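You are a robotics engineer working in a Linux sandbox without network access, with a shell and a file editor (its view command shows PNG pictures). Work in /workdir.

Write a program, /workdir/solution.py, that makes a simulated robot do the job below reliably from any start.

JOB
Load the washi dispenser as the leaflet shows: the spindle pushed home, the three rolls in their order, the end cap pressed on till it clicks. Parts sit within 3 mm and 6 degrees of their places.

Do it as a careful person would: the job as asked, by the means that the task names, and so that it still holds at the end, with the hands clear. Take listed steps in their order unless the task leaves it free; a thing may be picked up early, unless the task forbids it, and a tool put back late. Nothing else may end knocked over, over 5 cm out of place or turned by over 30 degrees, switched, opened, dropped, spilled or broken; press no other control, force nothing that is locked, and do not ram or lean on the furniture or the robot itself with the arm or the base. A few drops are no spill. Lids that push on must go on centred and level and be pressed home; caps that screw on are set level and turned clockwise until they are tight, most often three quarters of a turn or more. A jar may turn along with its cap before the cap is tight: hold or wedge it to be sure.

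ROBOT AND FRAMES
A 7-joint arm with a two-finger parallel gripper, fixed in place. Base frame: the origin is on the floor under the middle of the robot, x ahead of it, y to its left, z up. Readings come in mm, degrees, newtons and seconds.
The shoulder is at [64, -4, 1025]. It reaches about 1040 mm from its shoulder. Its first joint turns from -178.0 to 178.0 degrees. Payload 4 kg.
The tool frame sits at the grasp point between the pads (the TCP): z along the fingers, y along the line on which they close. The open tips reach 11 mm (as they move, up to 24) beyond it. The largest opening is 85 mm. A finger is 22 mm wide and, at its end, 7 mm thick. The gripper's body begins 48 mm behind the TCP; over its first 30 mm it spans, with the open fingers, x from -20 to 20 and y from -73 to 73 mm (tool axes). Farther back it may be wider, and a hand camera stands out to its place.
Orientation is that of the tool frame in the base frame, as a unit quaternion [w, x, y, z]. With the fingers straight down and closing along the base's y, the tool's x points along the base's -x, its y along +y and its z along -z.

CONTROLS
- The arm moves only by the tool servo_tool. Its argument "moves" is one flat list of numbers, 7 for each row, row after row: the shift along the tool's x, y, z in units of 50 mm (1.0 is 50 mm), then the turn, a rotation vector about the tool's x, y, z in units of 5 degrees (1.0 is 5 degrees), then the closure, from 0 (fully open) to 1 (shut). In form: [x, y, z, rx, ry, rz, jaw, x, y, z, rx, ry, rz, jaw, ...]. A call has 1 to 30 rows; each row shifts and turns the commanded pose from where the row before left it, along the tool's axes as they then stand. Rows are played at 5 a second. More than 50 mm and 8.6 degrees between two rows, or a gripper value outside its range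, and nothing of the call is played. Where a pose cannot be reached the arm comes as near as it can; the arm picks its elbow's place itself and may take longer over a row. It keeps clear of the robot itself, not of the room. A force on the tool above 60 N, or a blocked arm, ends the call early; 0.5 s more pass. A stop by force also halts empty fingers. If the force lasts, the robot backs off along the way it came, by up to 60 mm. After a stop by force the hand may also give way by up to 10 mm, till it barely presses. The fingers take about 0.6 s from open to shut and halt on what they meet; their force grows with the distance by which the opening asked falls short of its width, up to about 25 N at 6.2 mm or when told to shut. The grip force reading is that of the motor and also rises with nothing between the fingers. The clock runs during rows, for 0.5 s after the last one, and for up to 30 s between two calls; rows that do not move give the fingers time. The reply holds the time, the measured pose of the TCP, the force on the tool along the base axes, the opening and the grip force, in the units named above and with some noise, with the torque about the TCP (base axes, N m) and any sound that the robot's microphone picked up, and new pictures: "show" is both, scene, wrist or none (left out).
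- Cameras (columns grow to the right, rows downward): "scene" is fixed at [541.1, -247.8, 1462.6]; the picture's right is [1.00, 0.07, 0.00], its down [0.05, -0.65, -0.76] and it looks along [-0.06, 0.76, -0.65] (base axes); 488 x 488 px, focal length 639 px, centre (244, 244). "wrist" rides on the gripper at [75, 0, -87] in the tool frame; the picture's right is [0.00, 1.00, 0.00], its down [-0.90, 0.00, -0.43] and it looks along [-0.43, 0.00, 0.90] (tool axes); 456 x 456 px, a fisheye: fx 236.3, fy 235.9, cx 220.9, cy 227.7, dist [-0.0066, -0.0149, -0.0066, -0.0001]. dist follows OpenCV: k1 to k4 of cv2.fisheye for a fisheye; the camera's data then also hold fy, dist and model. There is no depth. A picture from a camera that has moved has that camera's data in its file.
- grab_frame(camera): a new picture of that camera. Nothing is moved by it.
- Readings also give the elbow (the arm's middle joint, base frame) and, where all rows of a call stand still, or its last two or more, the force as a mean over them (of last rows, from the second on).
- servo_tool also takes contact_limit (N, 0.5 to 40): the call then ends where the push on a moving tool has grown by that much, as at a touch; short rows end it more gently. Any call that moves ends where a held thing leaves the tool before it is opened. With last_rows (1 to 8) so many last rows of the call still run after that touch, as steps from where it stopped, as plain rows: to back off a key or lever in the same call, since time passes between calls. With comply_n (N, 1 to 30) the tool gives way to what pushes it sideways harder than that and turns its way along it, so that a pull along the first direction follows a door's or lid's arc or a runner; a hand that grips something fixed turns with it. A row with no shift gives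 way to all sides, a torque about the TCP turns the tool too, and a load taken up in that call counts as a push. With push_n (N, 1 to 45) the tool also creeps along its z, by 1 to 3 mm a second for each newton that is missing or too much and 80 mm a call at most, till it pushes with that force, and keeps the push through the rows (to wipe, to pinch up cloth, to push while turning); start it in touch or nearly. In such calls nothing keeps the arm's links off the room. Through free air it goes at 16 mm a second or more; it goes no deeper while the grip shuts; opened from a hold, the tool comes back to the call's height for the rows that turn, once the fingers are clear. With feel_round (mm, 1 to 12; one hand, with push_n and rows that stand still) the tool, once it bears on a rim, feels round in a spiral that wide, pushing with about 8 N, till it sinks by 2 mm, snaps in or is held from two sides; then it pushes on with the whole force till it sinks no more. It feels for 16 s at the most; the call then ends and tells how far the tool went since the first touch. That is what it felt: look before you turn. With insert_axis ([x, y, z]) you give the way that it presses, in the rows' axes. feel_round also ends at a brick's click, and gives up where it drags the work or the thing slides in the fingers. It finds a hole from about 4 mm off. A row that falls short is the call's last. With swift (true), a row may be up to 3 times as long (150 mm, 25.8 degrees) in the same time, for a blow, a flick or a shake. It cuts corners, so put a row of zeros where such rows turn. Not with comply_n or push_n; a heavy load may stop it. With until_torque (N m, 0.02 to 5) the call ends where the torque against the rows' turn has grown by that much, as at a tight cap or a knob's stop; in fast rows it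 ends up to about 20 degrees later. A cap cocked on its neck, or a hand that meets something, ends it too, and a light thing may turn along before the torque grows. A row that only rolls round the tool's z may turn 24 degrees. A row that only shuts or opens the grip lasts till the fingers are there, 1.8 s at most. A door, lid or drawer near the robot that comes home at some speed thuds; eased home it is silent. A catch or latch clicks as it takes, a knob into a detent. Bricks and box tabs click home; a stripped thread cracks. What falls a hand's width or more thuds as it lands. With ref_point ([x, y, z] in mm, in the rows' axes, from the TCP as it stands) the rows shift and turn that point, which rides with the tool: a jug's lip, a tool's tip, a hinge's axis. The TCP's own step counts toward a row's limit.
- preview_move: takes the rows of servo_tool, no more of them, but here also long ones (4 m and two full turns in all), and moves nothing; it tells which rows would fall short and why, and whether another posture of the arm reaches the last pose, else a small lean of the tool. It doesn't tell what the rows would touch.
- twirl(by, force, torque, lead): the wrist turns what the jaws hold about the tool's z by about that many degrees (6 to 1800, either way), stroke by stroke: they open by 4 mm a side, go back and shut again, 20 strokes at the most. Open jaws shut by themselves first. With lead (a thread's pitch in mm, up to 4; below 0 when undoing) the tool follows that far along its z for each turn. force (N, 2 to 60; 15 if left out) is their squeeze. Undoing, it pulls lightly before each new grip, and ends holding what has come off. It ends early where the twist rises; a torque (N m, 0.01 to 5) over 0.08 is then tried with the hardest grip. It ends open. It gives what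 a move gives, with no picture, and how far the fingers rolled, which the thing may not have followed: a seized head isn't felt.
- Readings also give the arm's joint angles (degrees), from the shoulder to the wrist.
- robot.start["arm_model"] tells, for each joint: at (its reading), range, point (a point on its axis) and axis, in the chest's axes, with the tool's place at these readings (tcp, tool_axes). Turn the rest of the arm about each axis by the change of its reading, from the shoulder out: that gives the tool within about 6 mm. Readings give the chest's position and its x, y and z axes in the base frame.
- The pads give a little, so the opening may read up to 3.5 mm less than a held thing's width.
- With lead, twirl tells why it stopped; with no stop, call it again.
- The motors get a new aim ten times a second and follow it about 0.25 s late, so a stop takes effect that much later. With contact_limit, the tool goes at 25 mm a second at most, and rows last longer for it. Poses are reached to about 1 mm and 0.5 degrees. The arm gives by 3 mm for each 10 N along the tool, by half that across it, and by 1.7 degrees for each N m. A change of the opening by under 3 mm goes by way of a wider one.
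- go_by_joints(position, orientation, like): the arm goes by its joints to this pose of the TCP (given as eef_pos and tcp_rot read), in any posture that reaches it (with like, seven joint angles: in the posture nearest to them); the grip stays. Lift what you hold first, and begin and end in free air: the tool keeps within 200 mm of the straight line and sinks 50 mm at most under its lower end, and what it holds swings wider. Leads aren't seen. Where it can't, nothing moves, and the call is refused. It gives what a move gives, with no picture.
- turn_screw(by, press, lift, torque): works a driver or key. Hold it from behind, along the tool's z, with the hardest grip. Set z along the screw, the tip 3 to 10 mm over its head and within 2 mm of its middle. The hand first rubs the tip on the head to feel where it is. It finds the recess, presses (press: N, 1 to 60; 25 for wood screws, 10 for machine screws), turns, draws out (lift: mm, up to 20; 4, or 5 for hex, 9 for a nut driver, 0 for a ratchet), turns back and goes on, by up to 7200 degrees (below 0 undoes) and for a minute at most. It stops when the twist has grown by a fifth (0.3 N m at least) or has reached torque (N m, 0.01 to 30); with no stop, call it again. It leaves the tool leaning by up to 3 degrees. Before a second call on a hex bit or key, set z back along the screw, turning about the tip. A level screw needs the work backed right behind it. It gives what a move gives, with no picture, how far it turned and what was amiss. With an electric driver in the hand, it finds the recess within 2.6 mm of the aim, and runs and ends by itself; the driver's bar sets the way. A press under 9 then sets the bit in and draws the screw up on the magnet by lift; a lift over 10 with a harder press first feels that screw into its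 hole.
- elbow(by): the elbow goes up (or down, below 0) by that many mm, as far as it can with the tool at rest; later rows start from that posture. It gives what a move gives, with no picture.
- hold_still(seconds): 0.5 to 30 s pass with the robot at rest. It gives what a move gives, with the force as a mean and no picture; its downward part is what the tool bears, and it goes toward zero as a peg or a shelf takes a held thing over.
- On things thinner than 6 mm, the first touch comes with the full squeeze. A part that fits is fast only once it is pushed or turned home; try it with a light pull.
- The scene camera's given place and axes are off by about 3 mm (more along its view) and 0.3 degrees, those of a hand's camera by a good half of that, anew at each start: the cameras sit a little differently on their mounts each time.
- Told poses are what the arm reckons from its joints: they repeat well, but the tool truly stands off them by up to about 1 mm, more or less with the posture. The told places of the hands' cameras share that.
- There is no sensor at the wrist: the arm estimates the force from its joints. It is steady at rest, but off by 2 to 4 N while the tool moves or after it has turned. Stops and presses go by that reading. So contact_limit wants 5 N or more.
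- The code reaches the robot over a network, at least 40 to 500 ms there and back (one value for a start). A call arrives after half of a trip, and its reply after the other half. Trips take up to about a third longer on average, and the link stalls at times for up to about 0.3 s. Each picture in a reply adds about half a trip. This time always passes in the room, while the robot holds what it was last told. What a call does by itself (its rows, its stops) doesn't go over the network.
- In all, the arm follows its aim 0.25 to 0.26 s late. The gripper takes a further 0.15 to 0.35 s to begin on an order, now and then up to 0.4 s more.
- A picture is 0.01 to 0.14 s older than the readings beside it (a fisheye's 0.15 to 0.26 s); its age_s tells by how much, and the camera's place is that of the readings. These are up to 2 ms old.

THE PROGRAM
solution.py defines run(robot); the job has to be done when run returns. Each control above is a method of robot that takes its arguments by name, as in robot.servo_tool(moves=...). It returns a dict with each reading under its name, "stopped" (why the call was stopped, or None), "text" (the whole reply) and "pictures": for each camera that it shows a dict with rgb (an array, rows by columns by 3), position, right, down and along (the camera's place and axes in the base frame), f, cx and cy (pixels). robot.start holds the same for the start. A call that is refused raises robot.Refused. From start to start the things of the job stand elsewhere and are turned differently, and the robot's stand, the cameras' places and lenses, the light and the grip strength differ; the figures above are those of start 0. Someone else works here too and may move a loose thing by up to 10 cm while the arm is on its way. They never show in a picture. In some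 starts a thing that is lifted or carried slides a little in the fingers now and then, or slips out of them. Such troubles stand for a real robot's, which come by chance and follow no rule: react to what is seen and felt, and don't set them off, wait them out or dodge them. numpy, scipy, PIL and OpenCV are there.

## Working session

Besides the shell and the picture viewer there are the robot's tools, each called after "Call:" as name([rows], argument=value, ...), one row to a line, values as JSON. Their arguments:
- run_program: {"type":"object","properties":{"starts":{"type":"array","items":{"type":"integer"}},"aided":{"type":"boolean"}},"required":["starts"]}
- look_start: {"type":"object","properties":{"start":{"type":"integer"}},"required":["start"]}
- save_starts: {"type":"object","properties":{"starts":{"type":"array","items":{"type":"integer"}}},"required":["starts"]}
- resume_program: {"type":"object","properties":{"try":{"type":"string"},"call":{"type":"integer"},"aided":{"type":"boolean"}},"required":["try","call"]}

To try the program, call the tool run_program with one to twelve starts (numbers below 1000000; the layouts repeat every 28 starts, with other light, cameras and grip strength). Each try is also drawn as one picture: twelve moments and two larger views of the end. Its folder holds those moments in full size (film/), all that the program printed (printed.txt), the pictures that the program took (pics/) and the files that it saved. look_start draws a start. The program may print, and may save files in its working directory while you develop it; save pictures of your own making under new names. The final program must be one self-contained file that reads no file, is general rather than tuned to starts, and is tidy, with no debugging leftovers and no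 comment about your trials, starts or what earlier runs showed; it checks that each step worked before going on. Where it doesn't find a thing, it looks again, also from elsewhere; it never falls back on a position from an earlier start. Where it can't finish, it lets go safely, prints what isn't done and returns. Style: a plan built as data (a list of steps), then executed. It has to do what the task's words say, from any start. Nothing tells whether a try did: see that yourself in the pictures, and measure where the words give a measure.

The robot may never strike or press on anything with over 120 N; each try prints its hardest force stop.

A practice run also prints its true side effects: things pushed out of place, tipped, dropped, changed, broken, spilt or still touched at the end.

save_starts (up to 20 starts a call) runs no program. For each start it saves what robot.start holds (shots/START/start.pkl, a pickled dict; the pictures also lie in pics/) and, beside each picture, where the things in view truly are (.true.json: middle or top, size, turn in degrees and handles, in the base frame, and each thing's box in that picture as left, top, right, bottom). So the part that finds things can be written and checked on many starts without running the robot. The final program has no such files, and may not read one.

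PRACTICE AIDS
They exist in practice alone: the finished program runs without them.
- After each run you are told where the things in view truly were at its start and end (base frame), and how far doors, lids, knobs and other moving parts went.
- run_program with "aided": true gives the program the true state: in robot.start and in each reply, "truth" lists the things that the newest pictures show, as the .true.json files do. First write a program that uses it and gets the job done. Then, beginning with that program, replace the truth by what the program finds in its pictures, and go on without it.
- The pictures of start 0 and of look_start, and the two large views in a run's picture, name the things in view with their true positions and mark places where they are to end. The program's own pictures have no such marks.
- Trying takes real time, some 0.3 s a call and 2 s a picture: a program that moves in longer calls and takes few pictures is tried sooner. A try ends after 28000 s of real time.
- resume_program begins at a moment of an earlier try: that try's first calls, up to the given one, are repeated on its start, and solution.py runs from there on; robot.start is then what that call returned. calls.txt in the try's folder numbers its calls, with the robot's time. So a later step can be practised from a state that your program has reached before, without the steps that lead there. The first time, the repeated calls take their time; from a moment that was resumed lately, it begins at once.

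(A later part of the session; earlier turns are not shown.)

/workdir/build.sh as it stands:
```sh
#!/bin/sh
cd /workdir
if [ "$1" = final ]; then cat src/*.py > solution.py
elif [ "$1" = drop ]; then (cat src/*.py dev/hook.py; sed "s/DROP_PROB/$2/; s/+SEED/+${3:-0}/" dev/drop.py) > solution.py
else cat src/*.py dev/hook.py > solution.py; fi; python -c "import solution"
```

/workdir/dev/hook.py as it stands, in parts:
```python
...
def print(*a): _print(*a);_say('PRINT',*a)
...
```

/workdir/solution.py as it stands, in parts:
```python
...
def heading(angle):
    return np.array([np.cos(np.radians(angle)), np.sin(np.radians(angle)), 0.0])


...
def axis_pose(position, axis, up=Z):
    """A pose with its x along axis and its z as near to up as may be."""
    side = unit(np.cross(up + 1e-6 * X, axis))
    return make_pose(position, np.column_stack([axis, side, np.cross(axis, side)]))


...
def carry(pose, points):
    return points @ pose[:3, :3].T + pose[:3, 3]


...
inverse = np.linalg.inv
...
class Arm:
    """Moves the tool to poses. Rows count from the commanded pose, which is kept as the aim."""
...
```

View /workdir/runs/030_start4031/film.png

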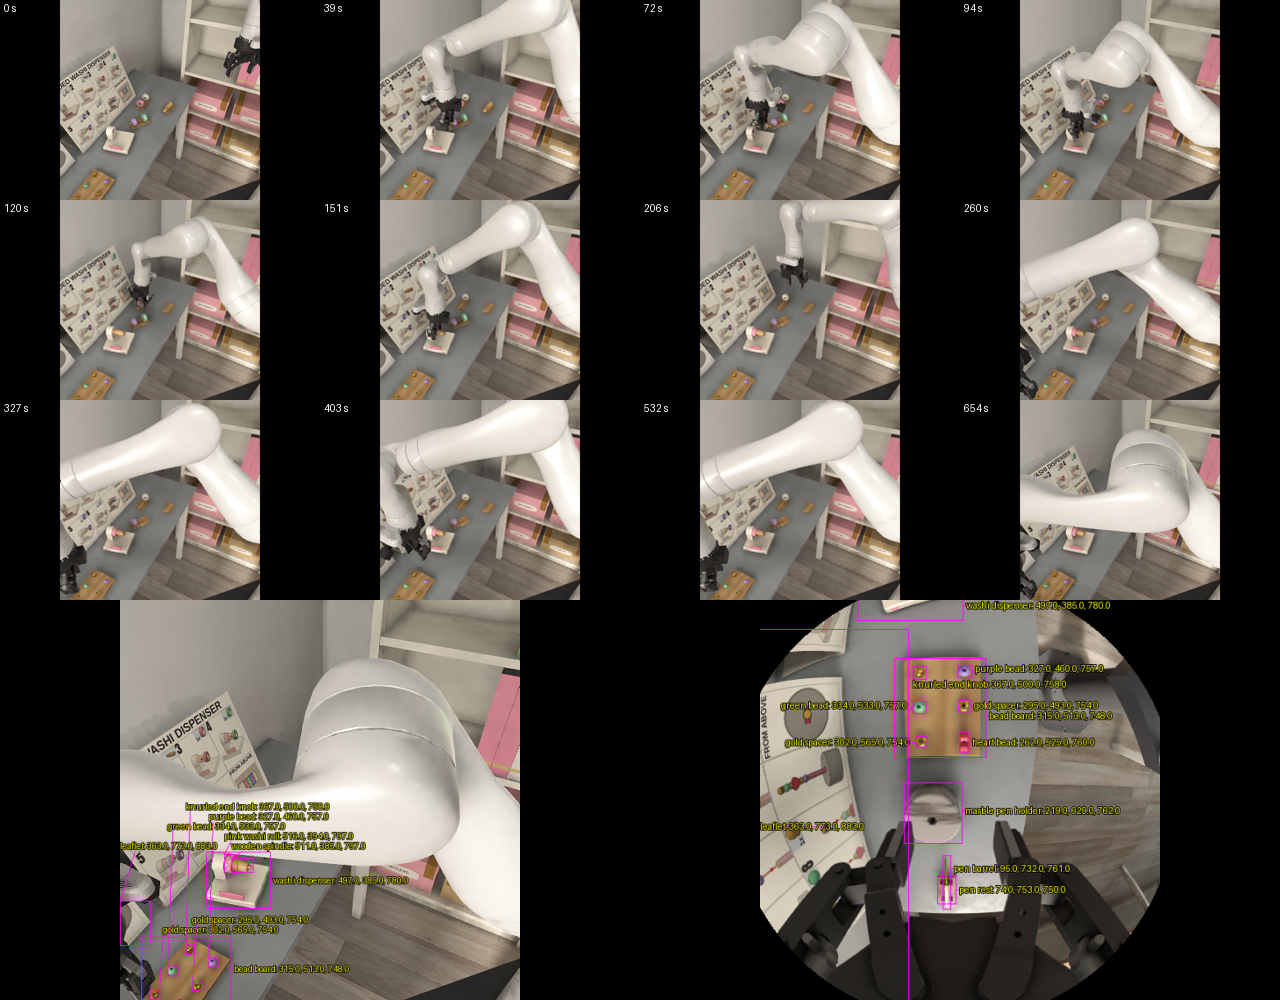

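```bash
cd /workdir && ls runs/030_start4031/pics | grep png | tr '\n' ' ' && sed -n 78,100p runs/030_start4031/calls.txt | tr '\n' ';' && echo && ls runs/029_start4018/pics | grep png | tr '\n' ' ' && cat dev/hook.py
```

```text
000_scene.png 000_wrist.png 004_wrist.png 007_wrist.png 009_wrist.png 012_wrist.png 015_wrist.png 017_wrist.png 020_wrist.png 023_wrist.png 035_wrist.png 039_wrist.png 046_wrist.png 048_wrist.png 057_wrist.png 060_wrist.png 063_wrist.png 065_wrist.png 075_wrist.png 078_wrist.png 084_wrist.png 086_wrist.png 094_wrist.png 096_wrist.png 099_wrist.png 101_wrist.png 114_wrist.png 116_wrist.png 119_wrist.png 121_wrist.png 123_wrist.png 125_wrist.png 128_wrist.png 130_wrist.png 133_wrist.png 135_wrist.png 137_wrist.png 139_wrist.png 142_wrist.png 144_wrist.png 147_wrist.png 149_wrist.png 153_wrist.png 155_wrist.png 158_wrist.png 160_wrist.png 162_wrist.png 165_wrist.png 168_wrist.png 170_wrist.png 172_wrist.png 174_wrist.png 176_wrist.png 178_wrist.png 181_wrist.png 183_wrist.png 187_wrist.png 189_wrist.png 191_wrist.png 193_wrist.png 195_wrist.png 197_wrist.png 200_wrist.png 202_wrist.png 204_wrist.png 207_wrist.png 209_wrist.png 211_wrist.png 214_wrist.png 216_wrist.png 219_wrist.png 222_wrist.png 225_wrist.png 227_wrist.png 229_wrist.png 231_wrist.png 234_wrist.png 236_wrist.png 238_wrist.png 240_wrist.png 242_wrist.png 244_wrist.png 247_wrist.png 249_wrist.png 252_wrist.png 254_wrist.png 256_wrist.png 259_wrist.png 261_wrist.png 263_wrist.png 265_wrist.png 267_wrist.png 269_wrist.png 272_wrist.png 274_wrist.png 276_wrist.png 278_wrist.png 280_wrist.png 284_wrist.png 286_wrist.png 288_wrist.png 290_wrist.png 292_wrist.png 294_wrist.png 297_wrist.png 299_wrist.png 301_wrist.png 303_wrist.png 305_wrist.png 307_wrist.png 309_wrist.png 311_wrist.png 315_wrist.png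 318_wrist.png 320_wrist.png 322_wrist.png 324_wrist.png 326_wrist.png 329_wrist.png 331_wrist.png 333_wrist.png 335_wrist.png 337_wrist.png 339_wrist.png 78 167.9 s servo_tool;79 168.9 s servo_tool;80 170.7 s servo_tool;81 171.4 s servo_tool;82 173.8 s servo_tool;83 175.8 s servo_tool;84 177.0 s servo_tool;85 179.0 s servo_tool;86 180.1 s servo_tool;87 181.7 s servo_tool;88 182.8 s servo_tool;89 185.8 s servo_tool;90 186.7 s servo_tool;91 188.7 s servo_tool;92 189.7 s servo_tool;93 194.8 s servo_tool;94 195.8 s servo_tool;95 197.7 s servo_tool;96 198.7 s servo_tool;97 200.7 s servo_tool;98 201.6 s servo_tool;99 203.6 s servo_tool;100 204.5 s servo_tool;
000_scene.png 000_wrist.png 002_wrist.png 005_wrist.png 007_wrist.png 010_wrist.png 013_wrist.png 015_wrist.png 018_wrist.png 021_wrist.png 033_wrist.png 037_wrist.png 045_wrist.png 048_wrist.png 056_wrist.png 059_wrist.png 062_wrist.png 064_wrist.png 075_wrist.png 079_wrist.png 090_wrist.png 094_wrist.png 101_wrist.png 103_wrist.png 111_wrist.png 113_wrist.png 116_wrist.png 118_wrist.png 129_wrist.png 132_wrist.png 139_wrist.png 141_wrist.png 149_wrist.png 151_wrist.png 154_wrist.png 156_wrist.png 164_wrist.png 167_wrist.png 174_wrist.png 176_wrist.png 184_wrist.png 186_wrist.png 188_wrist.png 190_wrist.png 202_wrist.png 205_wrist.png 211_wrist.png 226_wrist.png 229_wrist.png 231_wrist.png 233_wrist.png 235_wrist.png 238_wrist.png 240_wrist.png 242_wrist.png 244_wrist.png 246_wrist.png 249_wrist.png 251_wrist.png 254_wrist.png 256_wrist.png 260_wrist.png 263_wrist.png 266_wrist.png 268_wrist.png 270_wrist.png 273_wrist.png 275_wrist.png 277_wrist.png 280_wrist.png 282_wrist.png 284_wrist.png 287_wrist.png 289_wrist.png 291_wrist.png 305_wrist.png 307_wrist.png 

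# ======== dev hooks
import pickle, sys, time, traceback
np.set_printoptions(precision=1, suppress=True, linewidth=200)
_LOG=[];_TR={};_TXT=[];_L=[None]
NAMES={DISPENSER:'washi dispenser',SPINDLE:'wooden spindle',PINK:'pink washi roll',GREEN:'green washi roll',PURPLE:'purple washi roll',CAP:'end cap'}
def _say(*a): _TXT.append(('%5.1f '%_L[0].arm.reply['time_s'] if _L[0] else '')+' '.join(str(x) for x in a))
def _rel(sh):
    d=_TR.get('washi dispenser');t=_TR.get(NAMES[sh])
    if not d or not t: return None
    H=axis_pose(np.array(d['centre'])-25.7*heading(d['yaw'])+12.5*heading(d['yaw']+90)+Z*18,heading(d['yaw']))
    return carry(inverse(H),np.array(t['centre'],float))-X*18*(sh is SPINDLE)
_note=Arm.note
def _note2(s,r):
    _note(s,r)
    for t in r.get('truth') or []: _TR[t['name']]=t
    if r.get('stopped') or r.get('heard'): _say('   stop:',str(r.get('stopped'))[:70],r.get('heard',''),np.array(r['force']))
Arm.note=_note2
_look=Arm.look
def _look2(s):
    v=_look(s);f=sys._getframe(2);L=_L[0]
    _LOG.append(dict(tag=f.f_code.co_name,cam='wrist',pic=s.reply['pictures']['wrist'],p=s.pose[:3,3],R=s.pose[:3,:3],w=s.width,truth=dict(_TR),q=s.reply['joint angles'],shift=s.camera_shift,t=s.reply['time_s'],
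        held=L.held and L.held.shape.name,in_hand=L.in_hand,poses={k.name:p for k,p in L.poses.items()},n=len(L.loaded)))
    v.k=len(_LOG)-1
    return v
Arm.look=_look2
_fw=fit_widely
def fit_widely(shape,views,guess,*a,**k):
    p,s=_fw(shape,views,guess,*a,**k);who=sys._getframe(1).f_code.co_name
    if who=='look': _say('#%d inhand'%views[-1].k,shape.name,carry(inverse(views[0].tool),p[:3,3]),'pitch %.1f sup %.2f w %.1f'%(np.degrees(np.arcsin(p[:3,0]@views[0].tool[:3,2])),s,_L[0].arm.width))
    else: _say('#%d %s'%(views[-1].k,who),shape.name,len(views),p[:3,3],'yaw %.1f moved %.1f sup %.2f rate %.2f col %.2f'%(bearing(p[:3,0]),np.linalg.norm(p[:3,3]-guess[:3,3]),s,rate_in_all(shape,views,p,*a[2:3]),colour_match(shape,views,p,*a[2:3])))
    return p,s
_search=search
def search(shape,views,*a,**k):
    r=_search(shape,views,*a,**k);_say('#%d search'%views[-1].k,shape.name,' '.join('%.2f%s'%(x,p[:3,3].round().astype(int)) for x,p in r[:3]));return r
def _wrap(cls,name,post):
    f=getattr(cls,name)
    def g(s,*a,**k):
        r=f(s,*a,**k);post(s,r,*a);return r
    setattr(cls,name,g)

_wrap(Loader,'pick',lambda s,r,st:_say('PICKED',st.shape.name,'sense %+d'%np.sign(s.in_hand[0,0]),'tilt %.0f'%angle_between(s.arm.pose[:3,2],-Z),'pred',np.array(wrist_joints(s.arm.pose)).round(),'w',s.arm.width,'q',np.array(s.arm.reply['joint angles']).round()))
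_wrap(Loader,'slide',lambda s,r,seat,goal:_say('  slid to %.1f:'%goal,(inverse(seat)@s.arm.pose@s.in_hand)[:3,3]))
_wrap(Loader,'inspect',lambda s,r,st:_say('INSPECT',st.shape.name,r is not None and carry(inverse(s.poses[DISPENSER]),r[:3,3]),'true',_rel(st.shape),'q',np.array(s.arm.reply['joint angles']).round()))
_wrap(Loader,'dispenser_stays',lambda s,r,v:r or _say('#%d MOVED'%v.k))
_press=Loader.press
def _press2(s,seat):
    p=s.arm.pose[:3,3].copy();n=len(s.arm.sounds);_press(s,seat);_say('PRESS calls',len(s.arm.sounds)-n,'went',(s.arm.pose[:3,3]-p)@seat[:3,:3],s.clicked())
Loader.press=_press2
_wrap(Loader,'survey',lambda s,r:_say('table %.1f %.0f %.0f %.0f'%(bearing(s.table.inward),s.table.front,s.table.back,s.table.end),s.arm.camera_shift))
_wrap(Loader,'set_down',lambda s,r:_say('SETDOWN',s.arm.pose[:3,3],'tilt %.0f'%angle_between(s.arm.pose[:3,2],-Z),'q',np.array(s.arm.reply['joint angles']).round()))
_call=Arm.call
def _call2(s,c,**k):
    q=np.array(s.joints).round();a=s.aim;_call(s,c,**k)
    if 'moves' not in k: _say('POSTURE',list(k)[0],q,np.array(s.joints).round(),'off %.1f'%np.linalg.norm(a[:3,3]-s.pose[:3,3]),s.reply['stopped'],s.reply['text'][:160].replace('\n',' '))
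Arm.call=_call2
_init=Loader.__init__
def _init2(s,r): _init(s,r);_L[0]=s
Loader.__init__=_init2
_print=print
def print(*a): _print(*a);_say('PRINT',*a)
_run=run
def run(robot):
    _LOG.clear();_TR.clear();_TXT.clear();t=time.process_time()
    try: _run(robot)
    except Exception: _print('\n'.join(l[:150] for l in traceback.format_exc().split('\n')[-9:]))
    finally:
        _say('cpu %.0f'%(time.process_time()-t),[_rel(s.shape) for s in PLAN])
        pickle.dump(_LOG,open('log.pkl','wb'));open('dev.txt','w').write('\n'.join(_TXT)+'\n')
```

```bash
cd /workdir && python - <<'E'
import glob, cv2, numpy as np
def mont(d,lo,hi,out,cols=6):
    ims=[]
    for f in sorted(glob.glob(d+'/pics/*wrist.png')):
        k=int(f.split('/')[-1][:3])
        if lo<=k<=hi:
            im=cv2.resize(cv2.imread(f)[0:360,48:408],(300,300),interpolation=cv2.INTER_AREA)
            cv2.putText(im,str(k),(5,22),0,0.7,(0,255,255),2); ims.append(im)
    while len(ims)%cols: ims.append(np.zeros_like(ims[0]))
    cv2.imwrite(out,np.vstack([np.hstack(ims[i:i+cols]) for i in range(0,len(ims),cols)]))
mont('runs/029_start4018',184,400,'v/m4018.png')
mont('runs/030_start4028',55,130,'v/m4028.png')
E
```

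```text
(no output)
```

View /workdir/v/m4018.png

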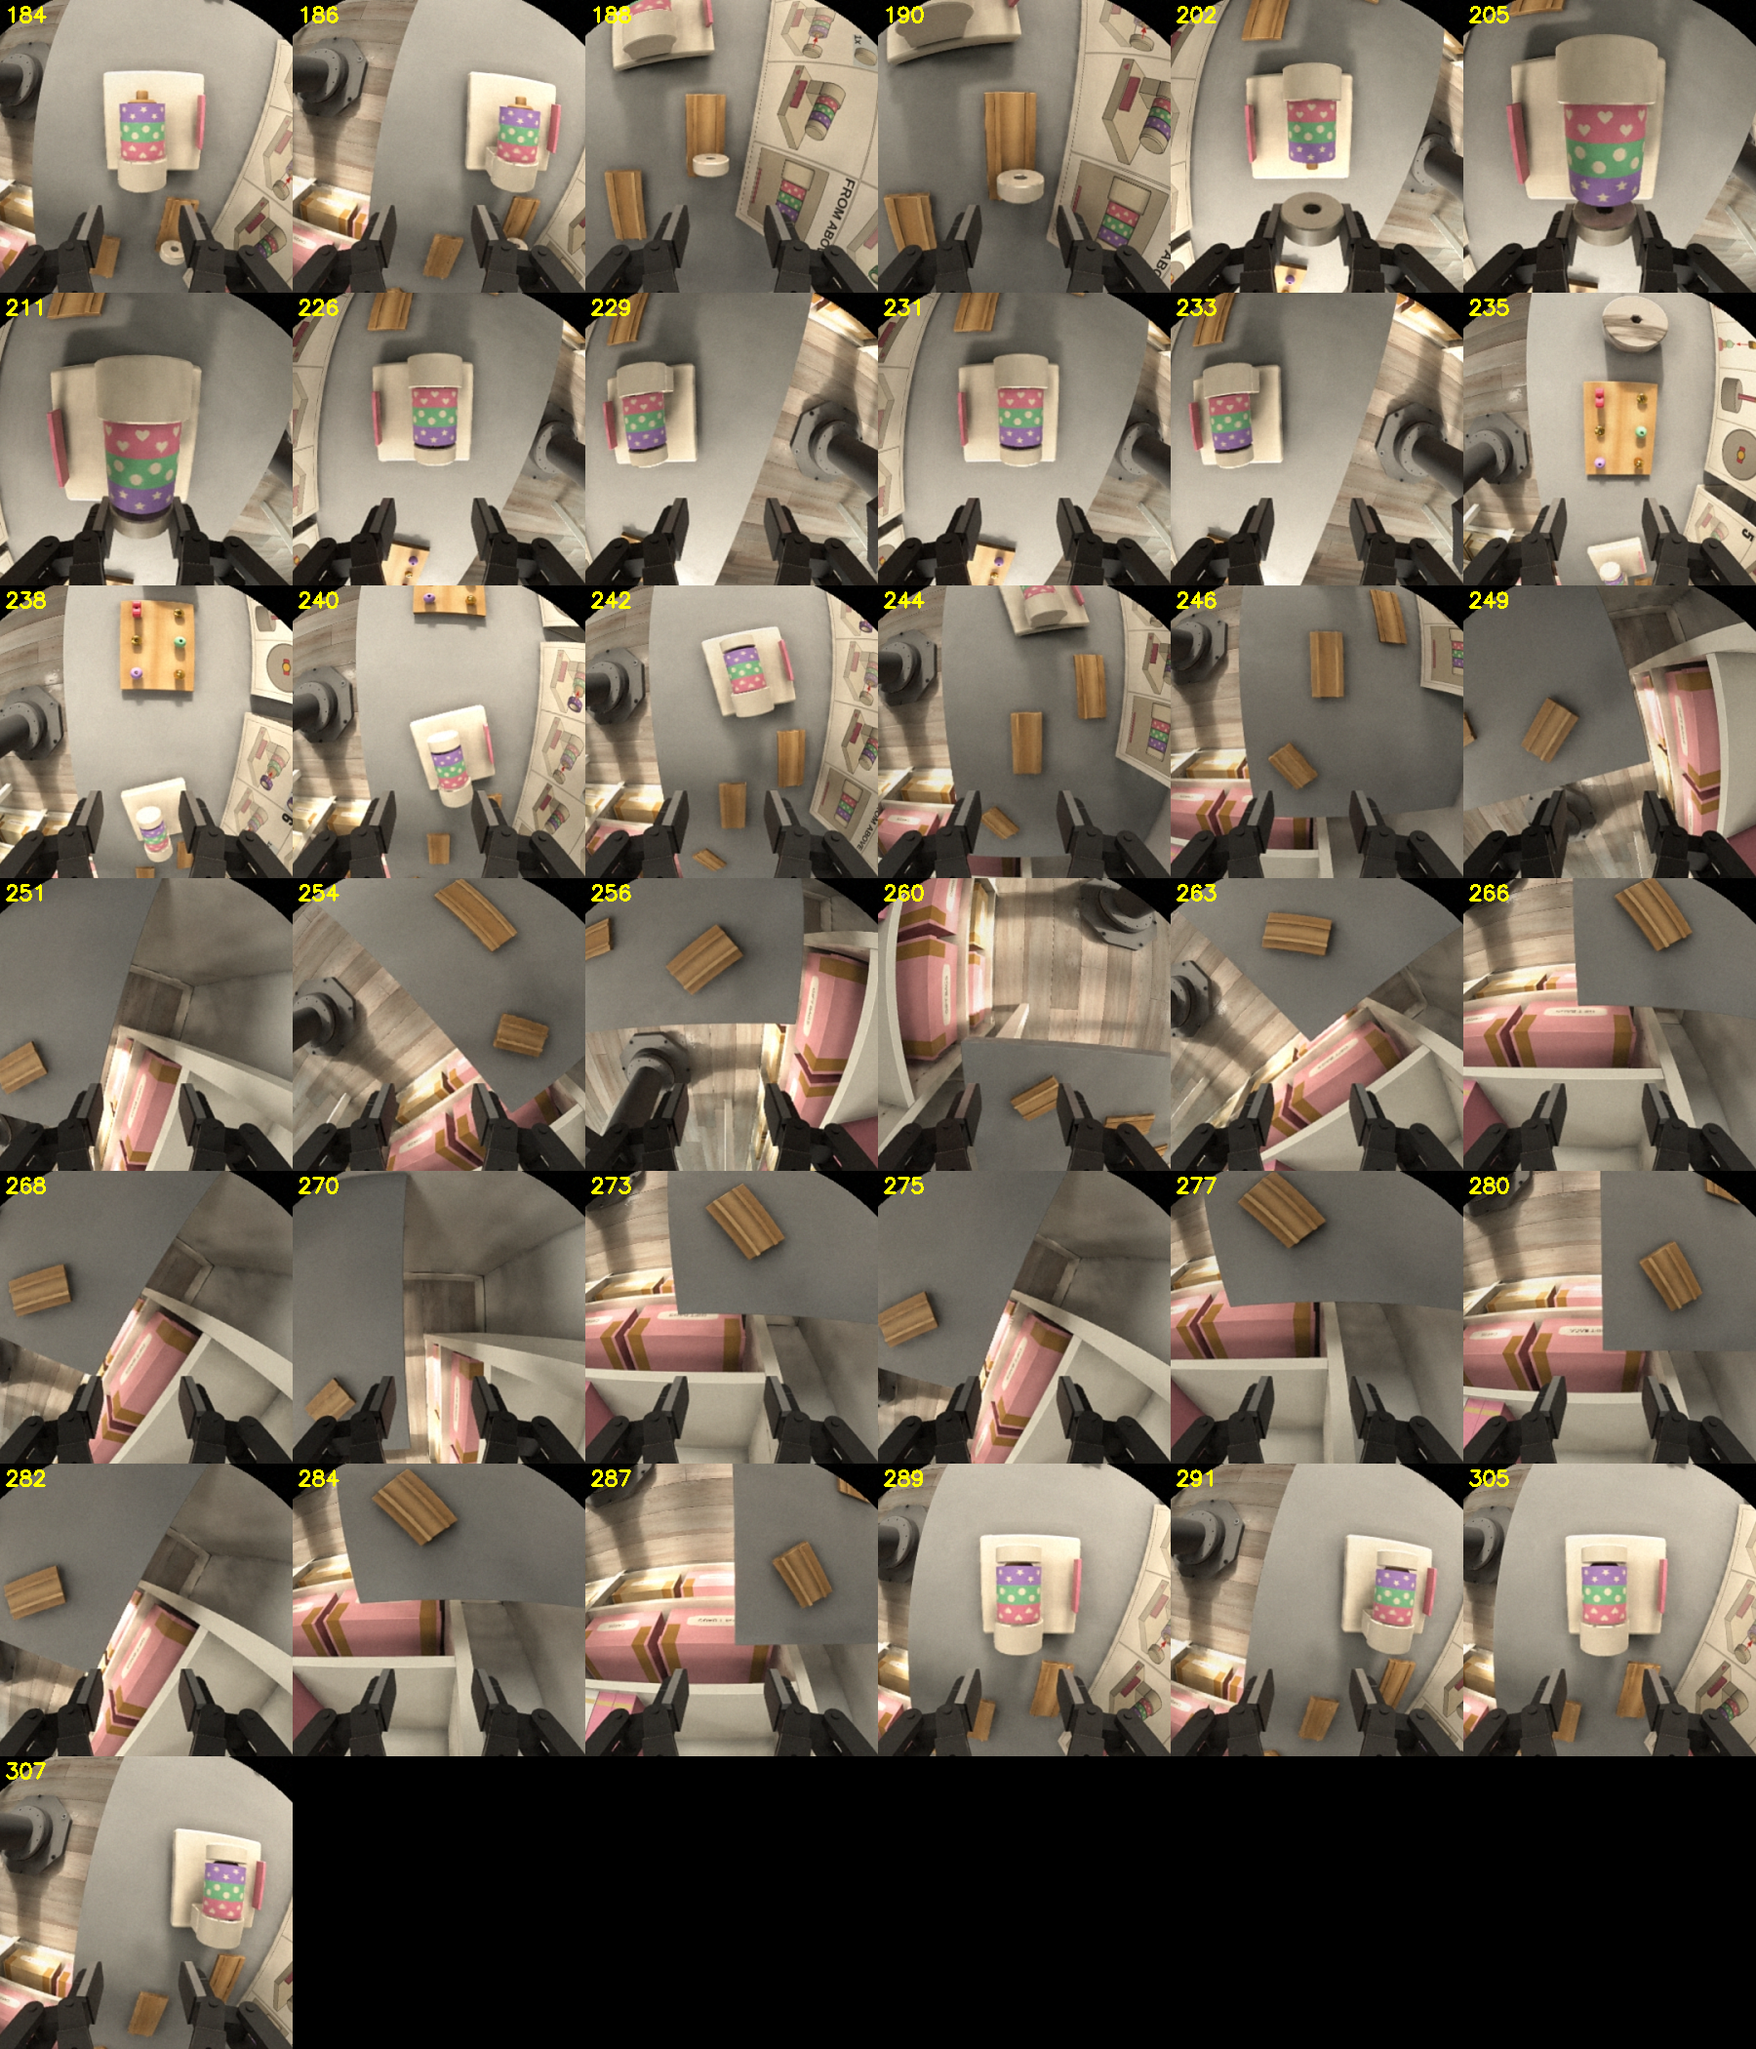

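View /workdir/v/m4028.png

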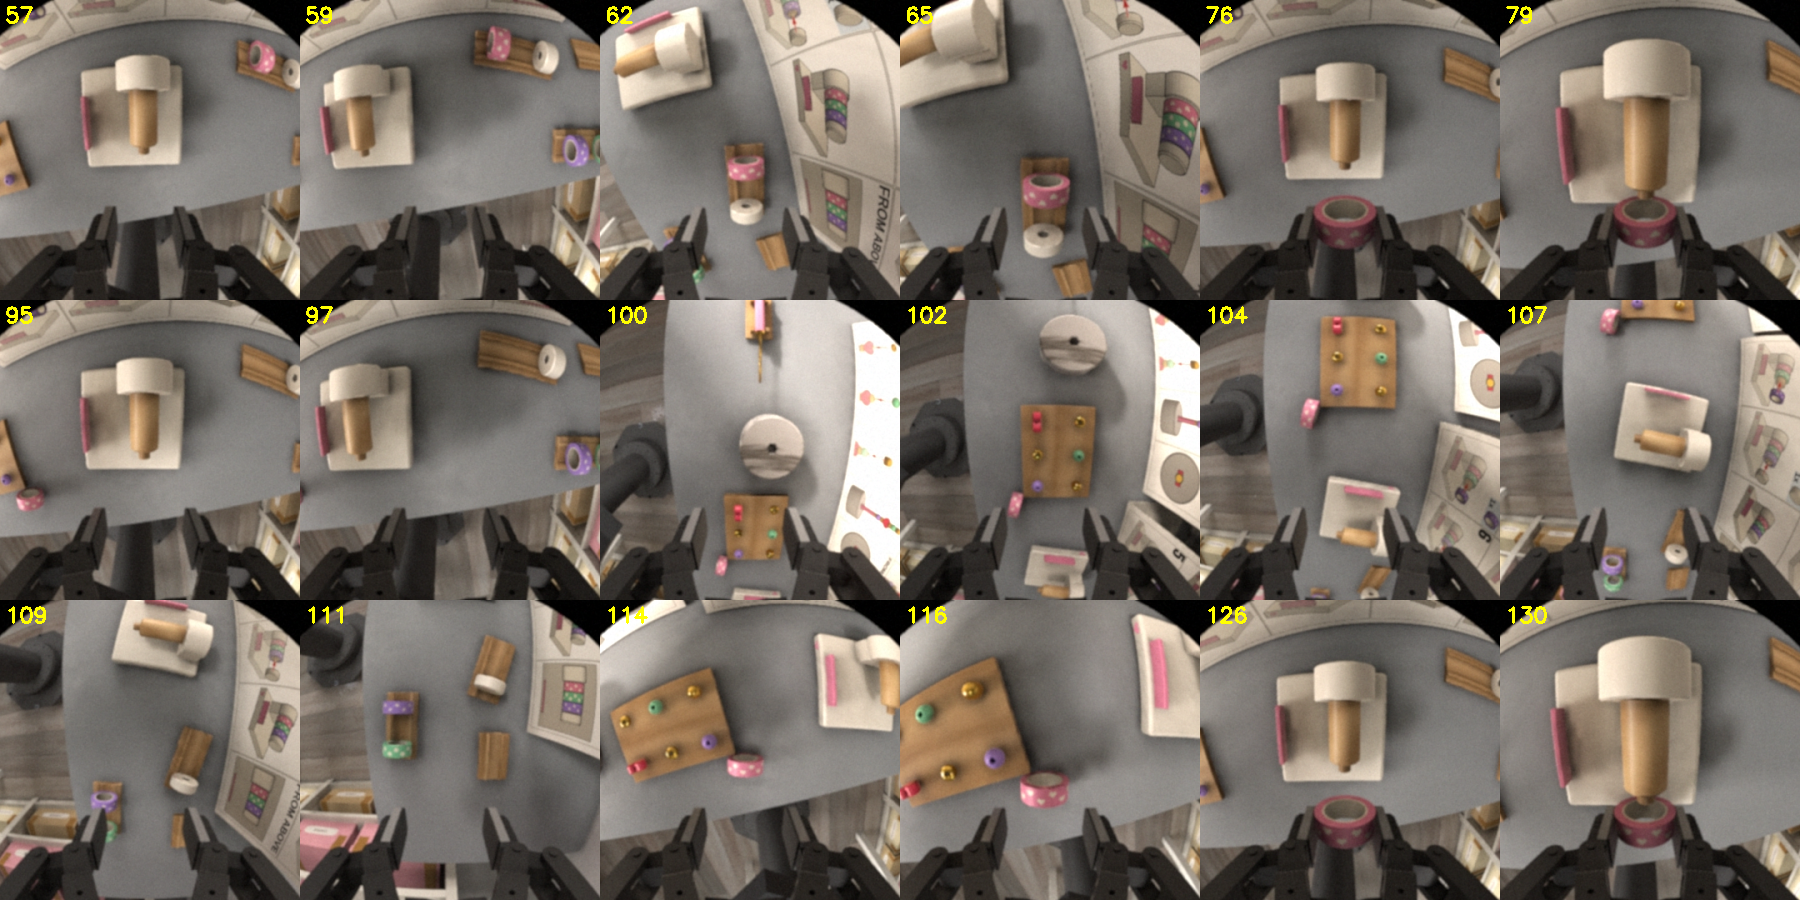

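```bash
cd /workdir && ./build.sh && cat dev/lib.py && cat dev/t38.py && sed -n 56,75p runs/030_start4028/calls.txt | tr '\n' ';'
```

```text
import sys,glob,pickle,numpy as np,cv2
sys.path.insert(0,'/workdir/dev')
from mont import mont
exec(''.join(open(f).read() for f in sorted(glob.glob('/workdir/src/*.py'))),globals())
np.set_printoptions(precision=2, suppress=True, linewidth=200)
def V(l,shift=np.zeros(3)): return View(l['pic'],make_pose(l['p'],l['R']),l['w'],shift)
def load(pat): return pickle.load(open(sorted(glob.glob(f'/workdir/runs/{pat}/log.pkl'))[-1],'rb'))
NAMES={DISPENSER:'washi dispenser',SPINDLE:'wooden spindle',PINK:'pink washi roll',GREEN:'green washi roll',PURPLE:'purple washi roll',CAP:'end cap'}
def tpose(T,sh):
    t=T[NAMES[sh]];c=np.array(t['centre'],float)
    if sh is DISPENSER: return axis_pose(c-25.7*heading(t['yaw'])+12.5*heading(t['yaw']+90)+Z*18,heading(t['yaw']))
    a=heading(t['yaw']-90)
    return axis_pose(c-a*(18 if sh is SPINDLE else 0),a)
def draw(v,items,box=None,S=3,others=(),size=None):
    if box is None:
        c=v.project(items[0][1][None,:3,3])[0].astype(int);h=size or 60
        c=c.clip(h,455-h);box=[c[0]-h,c[1]-h,c[0]+h,c[1]+h]
    box=np.array(box)
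    im=cv2.resize(v.rgb[box[1]:box[3],box[0]:box[2]].astype(np.uint8),None,fx=S,fy=S,interpolation=cv2.INTER_CUBIC)
    for sh,pose in items:
        _,uv,n,_=v.outline(sh,pose,others)
        if len(uv)<2: continue
        off,ok=nearest_edges(v.edge_image(sh.shading),uv,n,1.5)
        for q,k in zip(uv,ok&(abs(off)<.8)): cv2.circle(im,tuple(np.round((q-box[:2]+.5)*S-.5).astype(int)),1,(0,255,0) if k else (255,0,0),-1)
    return im
def calib(l):
    v=V(l);pose,sup=fit(v.hand,[v],v.tool,[3,3,3,.01,.01,.01],reach=6);return -carry(inverse(v.tool),pose[:3,3])
def perr(sh,pose,T):
    a=angle_between(pose[:3,0],T[:3,0])
    if 'roll' in sh.name: a=min(a,180-a)
    return np.linalg.norm(pose[:3,3]-T[:3,3]),a
import sys;sys.path.insert(0,'dev')
from lib import *
from multiprocessing import Pool
SH={s.name:s for s in NAMES}
R=pickle.load(open('/tmp/insp.pkl','rb'))
def job(r):
    out=[]
    vs=[V(e,e['shift']) for e in (r['a'],r['b'])];sock=r['sock']
    cases=[(r['n'],r['on'],r['t'])] if r['t'] is not None else ([(r['n'],None,None)] if r['f'][:3]=='022' else [])
    if (r['on'] or r['f'][:3]=='022') and r['n']<4: cases.append((r['n']+1,False,None))
    for n,on,t in cases:
        st=PLAN[n];o=[(DISPENSER,sock)]+load_on(sock,PLAN[:n])
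        fits=[fit(st.shape,vs,sock@DROOP@along(x),(5,.3,.3,.01,.3,.5),o) for x in np.arange(st.place,st.entry,3)]
        fits=[(rate_in_all(st.shape,vs,p,o),s,carry(inverse(sock),p[:3,3])[0]) for p,s in fits]
        b=max(fits,key=lambda f:f[0]+f[1]/2)
        out.append((n,on,*b,np.nan if t is None else t[0],r['f'],r['k']))
    return out
with Pool(2) as p: O=[x for o in p.map(job,R) for x in o]
pickle.dump(O,open('/tmp/insp2.pkl','wb'))
for n in range(5):
    for name,sel in (('on',lambda x:x[1] or (x[1] is None and x[2]>.3)),('off',lambda x:x[1] is not None and not x[1])):
        A=np.array([x[2:6] for x in O if x[0]==n and sel(x)],float)
        if not len(A): continue
        m=A[:,0]+A[:,1]/2;e=A[:,2]-A[:,3]
        print(n,name,len(A),'rate %.2f-%.2f sup %.2f-%.2f merit %.2f-%.2f'%(A[:,0].min(),A[:,0].max(),A[:,1].min(),A[:,1].max(),m.min(),m.max()),('err %.1f..%.1f'%(np.nanmin(e),np.nanmax(e))) if name=='on' else '')
56 122.7 s servo_tool;57 123.9 s servo_tool;58 128.9 s servo_tool;59 129.9 s servo_tool;60 132.0 s servo_tool;61 134.7 s servo_tool;62 135.7 s servo_tool;63 138.7 s servo_tool;64 139.5 s servo_tool;65 140.4 s servo_tool;66 141.3 s servo_tool;67 143.4 s servo_tool;68 144.8 s servo_tool;69 147.4 s servo_tool;70 148.7 s servo_tool;71 150.0 s servo_tool;72 151.9 s servo_tool;73 153.1 s servo_tool;74 154.4 s servo_tool;75 155.5 s servo_tool;
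```

Call:
run_program(starts=[4018,4028,4022], aided=true)

```text
start 4018: the program ran to its end; ended at 328 s after 192 calls; force stops 0; side effects: none; picture: runs/031_start4018/film.png
truly, at the start (base frame, mm): washi dispenser middle [512.0, 471.0, 780.0], turned 150.0 degrees; wooden spindle middle [728.0, 153.0, 760.0], turned 83.0 degrees; pink washi roll middle [636.0, 445.0, 767.0], turned -128.0 degrees; green washi roll middle [677.0, 279.0, 767.0], turned 47.0 degrees; purple washi roll middle [637.0, 316.0, 767.0], turned 47.0 degrees; end cap middle [679.0, 410.0, 767.0], turned 52.0 degrees; roll rest middle [658.0, 298.0, 745.0], turned -43.0 degrees
truly, at the end (base frame, mm): washi dispenser middle [479.0, 536.0, 780.0], turned 152.0 degrees; pink washi roll middle [488.0, 517.0, 797.0], turned -106.0 degrees; green washi roll middle [475.0, 524.0, 796.0], turned 54.0 degrees; purple washi roll middle [461.0, 531.0, 796.0], turned 47.0 degrees; end cap middle [445.0, 539.0, 796.0], turned 56.0 degrees; purple bead middle [327.0, 602.0, 757.0], turned -45.0 degrees; knurled end knob middle [367.0, 641.0, 758.0], turned -135.0 degrees; green bead middle [334.0, 674.0, 757.0], turned -45.0 degrees; bead board middle [315.0, 654.0, 748.0], turned -45.0 degrees; leaflet middle [677.0, 591.0, 883.0], turned -45.0 degrees; roll rest middle [657.0, 427.0, 745.0], turned -38.0 degrees; roll rest middle [658.0, 299.0, 745.0], turned -43.0 degrees; leaflet middle [363.0, 915.0, 883.0], turned -45.0 degrees
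The dispenser is loaded.

start 4028: the program ran to its end; ended at 334 s after 175 calls; force stops 0; side effects: none; picture: runs/031_start4028/film.png
truly, at the start (base frame, mm): washi dispenser middle [513.0, 315.0, 780.0], turned -147.0 degrees; wooden spindle middle [765.0, 138.0, 760.0], turned 46.0 degrees; pink washi roll middle [663.0, 243.0, 767.0], turned -151.0 degrees; green washi roll middle [664.0, 52.0, 767.0], turned 41.0 degrees; purple washi roll middle [628.0, 93.0, 767.0], turned 41.0 degrees; end cap middle [688.0, 194.0, 767.0], turned 29.0 degrees; heart bead middle [298.0, 490.0, 760.0], turned -45.0 degrees; purple bead middle [363.0, 425.0, 757.0], turned -45.0 degrees; gold spacer middle [330.0, 458.0, 754.0], turned -45.0 degrees; bead board middle [350.0, 477.0, 748.0], turned -45.0 degrees; green bead middle [370.0, 497.0, 757.0], turned -45.0 degrees; knurled end knob middle [402.0, 465.0, 758.0], turned -135.0 degrees; gold spacer middle [337.0, 530.0, 754.0], turned -45.0 degrees; marble pen holder middle [254.0, 594.0, 762.0], turned -45.0 degrees
truly, at the end (base frame, mm): washi dispenser middle [568.0, 288.0, 780.0], turned -144.0 degrees; pink washi roll middle [589.0, 288.0, 797.0], turned 99.0 degrees; green washi roll middle [577.0, 279.0, 796.0], turned 115.0 degrees; purple washi roll middle [565.0, 271.0, 796.0], turned 82.0 degrees; end cap middle [550.0, 260.0, 796.0], turned 110.0 degrees; roll rest middle [676.0, 219.0, 745.0], turned -61.0 degrees; roll rest middle [645.0, 71.0, 745.0], turned -49.0 degrees; leaflet middle [688.0, 401.0, 883.0], turned -48.0 degrees; spindle rest middle [770.0, 134.0, 745.0], turned -44.0 degrees; purple bead middle [363.0, 425.0, 757.0], turned -45.0 degrees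; knurled end knob middle [402.0, 465.0, 758.0], turned -135.0 degrees; gold spacer middle [330.0, 458.0, 754.0], turned -45.0 degrees; green bead middle [370.0, 497.0, 757.0], turned -45.0 degrees; bead board middle [350.0, 477.0, 748.0], turned -45.0 degrees; heart bead middle [298.0, 490.0, 760.0], turned -45.0 degrees
The dispenser is loaded.

start 4022: the program ran to its end; ended at 283 s after 172 calls; force stops 0; side effects: none; picture: runs/031_start4022/film.png
truly, at the start (base frame, mm): washi dispenser middle [426.0, 422.0, 780.0], turned -66.0 degrees; wooden spindle middle [696.0, 132.0, 760.0], turned 25.0 degrees; pink washi roll middle [639.0, 310.0, 767.0], turned -130.0 degrees; green washi roll middle [608.0, 217.0, 767.0], turned 31.0 degrees; purple washi roll middle [579.0, 264.0, 767.0], turned 31.0 degrees; end cap middle [680.0, 272.0, 767.0], turned 49.0 degrees; roll rest middle [594.0, 241.0, 745.0], turned -59.0 degrees; roll rest middle [659.0, 291.0, 745.0], turned -40.0 degrees; leaflet middle [668.0, 502.0, 883.0], turned -41.0 degrees; spindle rest middle [699.0, 127.0, 745.0], turned -65.0 degrees; purple bead middle [327.0, 531.0, 757.0], turned -45.0 degrees; knurled end knob middle [367.0, 571.0, 758.0], turned -135.0 degrees
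truly, at the end (base frame, mm): washi dispenser middle [426.0, 422.0, 780.0], turned -66.0 degrees; pink washi roll middle [431.0, 442.0, 797.0], turned -179.0 degrees; green washi roll middle [437.0, 429.0, 796.0], turned 66.0 degrees; purple washi roll middle [443.0, 415.0, 796.0], turned 34.0 degrees; end cap middle [450.0, 399.0, 796.0], turned 123.0 degrees; purple bead middle [327.0, 531.0, 757.0], turned -45.0 degrees; knurled end knob middle [367.0, 571.0, 758.0], turned -135.0 degrees; roll rest middle [594.0, 240.0, 745.0], turned -60.0 degrees; gold spacer middle [295.0, 564.0, 754.0], turned -45.0 degrees; bead board middle [315.0, 583.0, 748.0], turned -45.0 degrees; green bead middle [334.0, 603.0, 757.0], turned -45.0 degrees; leaflet middle [668.0, 502.0, 883.0], turned -41.0 degrees; heart bead middle [262.0, 596.0, 760.0], turned -45.0 degrees; roll rest middle [659.0, 290.0, 745.0], turned -41.0 degrees; gold spacer middle [302.0, 636.0, 754.0], turned -45.0 degrees; spindle rest middle [699.0, 127.0, 745.0], turned -65.0 degrees
The dispenser is loaded.
```

```bash
cd /workdir && cat runs/030_start4028/pics/079_wrist.json | tr -d ' \n' | head -c 900; echo; sed -n 50,76p runs/030_start4028/calls.txt | awk '{printf "%s:%s(%.1f) ", $1,$2,$2-p; p=$2}'; echo; grep -n -A22 "PICKED pink" runs/031_start4028/dev.txt | cut -c1-150 | head -14; ls dev/*.py | tr '\n' ' '
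```

```text
{"position":[536.9,317.3,900.2],"right":[0.5567,-0.8307,-0.0023],"down":[-0.7646,-0.5135,0.3894],"along":[-0.3247,-0.215,-0.9211],"f":236.3,"cx":220.9,"cy":227.7,"fy":235.9,"dist":[-0.0066,-0.0149,-0.0066,-0.0001],"model":"fisheye","age_s":0.175}
50:113.9(113.9) 51:115.8(1.9) 52:116.7(0.9) 53:117.7(1.0) 54:118.6(0.9) 55:121.0(2.4) 56:122.7(1.7) 57:123.9(1.2) 58:128.9(5.0) 59:129.9(1.0) 60:132.0(2.1) 61:134.7(2.7) 62:135.7(1.0) 63:138.7(3.0) 64:139.5(0.8) 65:140.4(0.9) 66:141.3(0.9) 67:143.4(2.1) 68:144.8(1.4) 69:147.4(2.6) 70:148.7(1.3) 71:150.0(1.3) 72:151.9(1.9) 73:153.1(1.2) 74:154.4(1.3) 75:155.5(1.1) 76:157.7(2.2) 
32:127.1 PICKED pink roll sense -1 tilt 1 pred [ 0. 67. 97.] w 37.6 q [ 27.  58.  15.  55. -14.  68. 105.]
33-132.9 #17 inhand pink roll [ 4.7  0.6 11.3] pitch -0.2 sup 0.89 w 37.6
34-138.7 #18 inhand pink roll [ 3.6  0.8 12.1] pitch -0.2 sup 0.93 w 37.6
35-146.4   slid to 50.5: [50.9  0.3 -0.7]
36-149.8   slid to 41.5: [41.7  0.4 -0.7]
37-158.1   slid to 8.2: [ 9.   0.1 -0.5]
38-164.2 #21 measure dispenser 1 [596.1 292.4 798.1] yaw -144.5 moved 0.5 sup 0.82 rate 0.60 col 0.77
39-167.3 #22 measure dispenser 2 [596.1 292.4 798.4] yaw -144.6 moved 0.3 sup 0.82 rate 0.58 col 0.76
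40-167.3 INSPECT pink roll [ 8.  -0.1 -0.5] true [ 8.7 -0.2 -1. ] q [ 40.  43.  36.  82. -27.  62.  36.]
41-174.6 #23 measure green roll 1 [663.   51.  766.2] yaw 130.4 moved 0.4 sup 0.61 rate 0.55 col 0.78
42-174.6 #23 measure green roll 1 [662.9  51.  765.3] yaw 130.4 moved 1.0 sup 0.65 rate 0.55 col 0.77
43-179.3 #24 measure green roll 1 [663.4  50.8 767.3] yaw 130.8 moved 1.3 sup 0.77 rate 0.64 col 0.84
44-189.2 PICKED green roll sense -1 tilt 1 pred [  1.  57. -56.] w 37.2 q [ 29.  59.  51.  71. -45.  69. -26.]
45-194.9 #25 inhand green roll [5.8 0.7 7.8] pitch -1.4 sup 0.84 w 37.2
dev/base.py dev/cstat.py dev/dfit.py dev/dimfit.py dev/drop.py dev/e1.py dev/e2.py dev/e3.py dev/e4.py dev/e5.py dev/e6.py dev/e7.py dev/hook.py dev/lib.py dev/mont.py dev/sfit.py dev/t1.py dev/t10.py dev/t11.py dev/t12.py dev/t13.py dev/t14.py dev/t15.py dev/t2.py dev/t20.py dev/t21.py dev/t22.py dev/t23.py dev/t24.py dev/t25.py dev/t26.py dev/t3.py dev/t30.py dev/t31.py dev/t32.py dev/t33.py dev/t34.py dev/t35.py dev/t36.py dev/t37.py dev/t38.py dev/t39.py dev/t4.py dev/t40.py dev/t41.py dev/t42.py dev/t43.py dev/t5.py dev/t6.py dev/t7.py dev/t8.py dev/t9.py 
```

```bash
cd /workdir && cat src/*.py > solution.py && cat >> solution.py <<'E'

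def run(robot):
    np.set_printoptions(precision=1, suppress=True)
    s = robot.start
    arm = Arm(robot)
    print(s['time_s'], s['eef_pos'], s['width'], s['force'], s.get('stopped'))
    r = robot.grab_frame(camera='wrist')
    T = {t['name']: t for t in r.get('truth') or []}
    d = T['washi dispenser']
    H = axis_pose(np.array(d['centre'])-25.7*heading(d['yaw'])+12.5*heading(d['yaw']+90)+Z*18, heading(d['yaw']))
    print('disp', d['centre'], d['yaw'], 'tcp rel', carry(inverse(H), arm.pose[:3, 3]), 'z', arm.pose[:3, 2] @ H[:3, :3] * 57)
    for n in ('wooden spindle', 'pink washi roll'):
        if n in T: print(n, carry(inverse(H), np.array(T[n]['centre'], float)), T[n]['yaw'], 'in hand', carry(inverse(arm.pose), np.array(T[n]['centre'], float)))
E
```

```text
(no output)
```

Call:
resume_program(try="030_start4028", call=66, aided=true)

```text
start 4028: the program ran to its end; ended at 142 s after 1 calls; force stops 0; side effects: wd pink is still touched; picture: runs/032_start4028/film.png
truly, at the start (base frame, mm): washi dispenser middle [513.0, 315.0, 780.0], turned -147.0 degrees; wooden spindle middle [765.0, 138.0, 760.0], turned 46.0 degrees; pink washi roll middle [663.0, 243.0, 767.0], turned -151.0 degrees; green washi roll middle [664.0, 52.0, 767.0], turned 41.0 degrees; purple washi roll middle [628.0, 93.0, 767.0], turned 41.0 degrees; end cap middle [688.0, 194.0, 767.0], turned 29.0 degrees; heart bead middle [298.0, 490.0, 760.0], turned -45.0 degrees; purple bead middle [363.0, 425.0, 757.0], turned -45.0 degrees; gold spacer middle [330.0, 458.0, 754.0], turned -45.0 degrees; bead board middle [350.0, 477.0, 748.0], turned -45.0 degrees; green bead middle [370.0, 497.0, 757.0], turned -45.0 degrees; knurled end knob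 middle [402.0, 465.0, 758.0], turned -135.0 degrees; gold spacer middle [337.0, 530.0, 754.0], turned -45.0 degrees; marble pen holder middle [254.0, 594.0, 762.0], turned -45.0 degrees
truly, at the end (base frame, mm): washi dispenser middle [516.0, 317.0, 780.0], turned -146.0 degrees; wooden spindle middle [528.0, 311.0, 797.0], turned 116.0 degrees; pink washi roll middle [494.0, 289.0, 795.0], turned 99.0 degrees; green washi roll middle [664.0, 52.0, 767.0], turned 41.0 degrees; purple washi roll middle [628.0, 93.0, 767.0], turned 41.0 degrees; end cap middle [688.0, 194.0, 767.0], turned 29.0 degrees; purple bead middle [363.0, 425.0, 757.0], turned -45.0 degrees; knurled end knob middle [402.0, 465.0, 758.0], turned -135.0 degrees; roll rest middle [675.0, 218.0, 745.0], turned -61.0 degrees; leaflet middle [688.0, 401.0, 883.0], turned -48.0 degrees; gold spacer middle [330.0, 458.0, 754.0], turned -45.0 degrees; bead board middle [350.0, 477.0, 748.0], turned -45.0 degrees; green bead middle [370.0, 497.0, 757.0], turned -45.0 degrees; roll rest middle [647.0, 73.0, 745.0], turned -49.0 degrees; heart bead middle [298.0, 490.0, 760.0], turned -45.0 degrees; gold spacer middle [337.0, 530.0, 754.0], turned -45.0 degrees
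141.3 [489.5, 285.4, 807.2] 37.6 [0.1, -0.1, -0.7] None
disp [516.0, 317.0, 780.0] -146.0 tcp rel [65.3 -1.1  9.2] z [ -2.5  -0.1 -56.9]
wooden spindle [19.1 -0.8 -1. ] 116.0 in hand [45.7  0.2 12.2]
pink washi roll [58.8 -1.  -3. ] 99.0 in hand [ 6.   0.1 12.5]
```

Call:
resume_program(try="030_start4028", call=68, aided=true)

```text
start 4028: the program ran to its end; ended at 145 s after 1 calls; force stops 0; side effects: wd pink is still touched; picture: runs/033_start4028/film.png
truly, at the start (base frame, mm): washi dispenser middle [513.0, 315.0, 780.0], turned -147.0 degrees; wooden spindle middle [765.0, 138.0, 760.0], turned 46.0 degrees; pink washi roll middle [663.0, 243.0, 767.0], turned -151.0 degrees; green washi roll middle [664.0, 52.0, 767.0], turned 41.0 degrees; purple washi roll middle [628.0, 93.0, 767.0], turned 41.0 degrees; end cap middle [688.0, 194.0, 767.0], turned 29.0 degrees; heart bead middle [298.0, 490.0, 760.0], turned -45.0 degrees; purple bead middle [363.0, 425.0, 757.0], turned -45.0 degrees; gold spacer middle [330.0, 458.0, 754.0], turned -45.0 degrees; bead board middle [350.0, 477.0, 748.0], turned -45.0 degrees; green bead middle [370.0, 497.0, 757.0], turned -45.0 degrees; knurled end knob middle [402.0, 465.0, 758.0], turned -135.0 degrees; gold spacer middle [337.0, 530.0, 754.0], turned -45.0 degrees; marble pen holder middle [254.0, 594.0, 762.0], turned -45.0 degrees
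truly, at the end (base frame, mm): washi dispenser middle [516.0, 317.0, 780.0], turned -146.0 degrees; wooden spindle middle [528.0, 311.0, 797.0], turned 116.0 degrees; pink washi roll middle [499.0, 291.0, 796.0], turned 99.0 degrees; green washi roll middle [664.0, 52.0, 767.0], turned 41.0 degrees; purple washi roll middle [628.0, 93.0, 767.0], turned 41.0 degrees; end cap middle [688.0, 194.0, 767.0], turned 29.0 degrees; purple bead middle [363.0, 425.0, 757.0], turned -45.0 degrees; roll rest middle [675.0, 218.0, 745.0], turned -61.0 degrees; knurled end knob middle [402.0, 465.0, 758.0], turned -135.0 degrees; leaflet middle [688.0, 401.0, 883.0], turned -48.0 degrees; gold spacer middle [330.0, 458.0, 754.0], turned -45.0 degrees; bead board middle [350.0, 477.0, 748.0], turned -45.0 degrees; green bead middle [370.0, 497.0, 757.0], turned -45.0 degrees; roll rest middle [647.0, 73.0, 745.0], turned -49.0 degrees; heart bead middle [298.0, 490.0, 760.0], turned -45.0 degrees; gold spacer middle [337.0, 530.0, 754.0], turned -45.0 degrees
144.8 [494.0, 288.1, 808.1] 37.6 [-0.1, 0.0, 0.9] stopped in row 3: the force on the tool changed by as much as was asked; the commanded pose now lies on the row's line, as far along as the tool got
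disp [516.0, 317.0, 780.0] -146.0 tcp rel [60.1 -0.8 10.1] z [ -2.5  -0.1 -56.9]
wooden spindle [19.1 -0.8 -1. ] 116.0 in hand [40.5 -0.1 12.9]
pink washi roll [54.3 -0.5 -2. ] 99.0 in hand [ 5.2  0.4 12.3]
```

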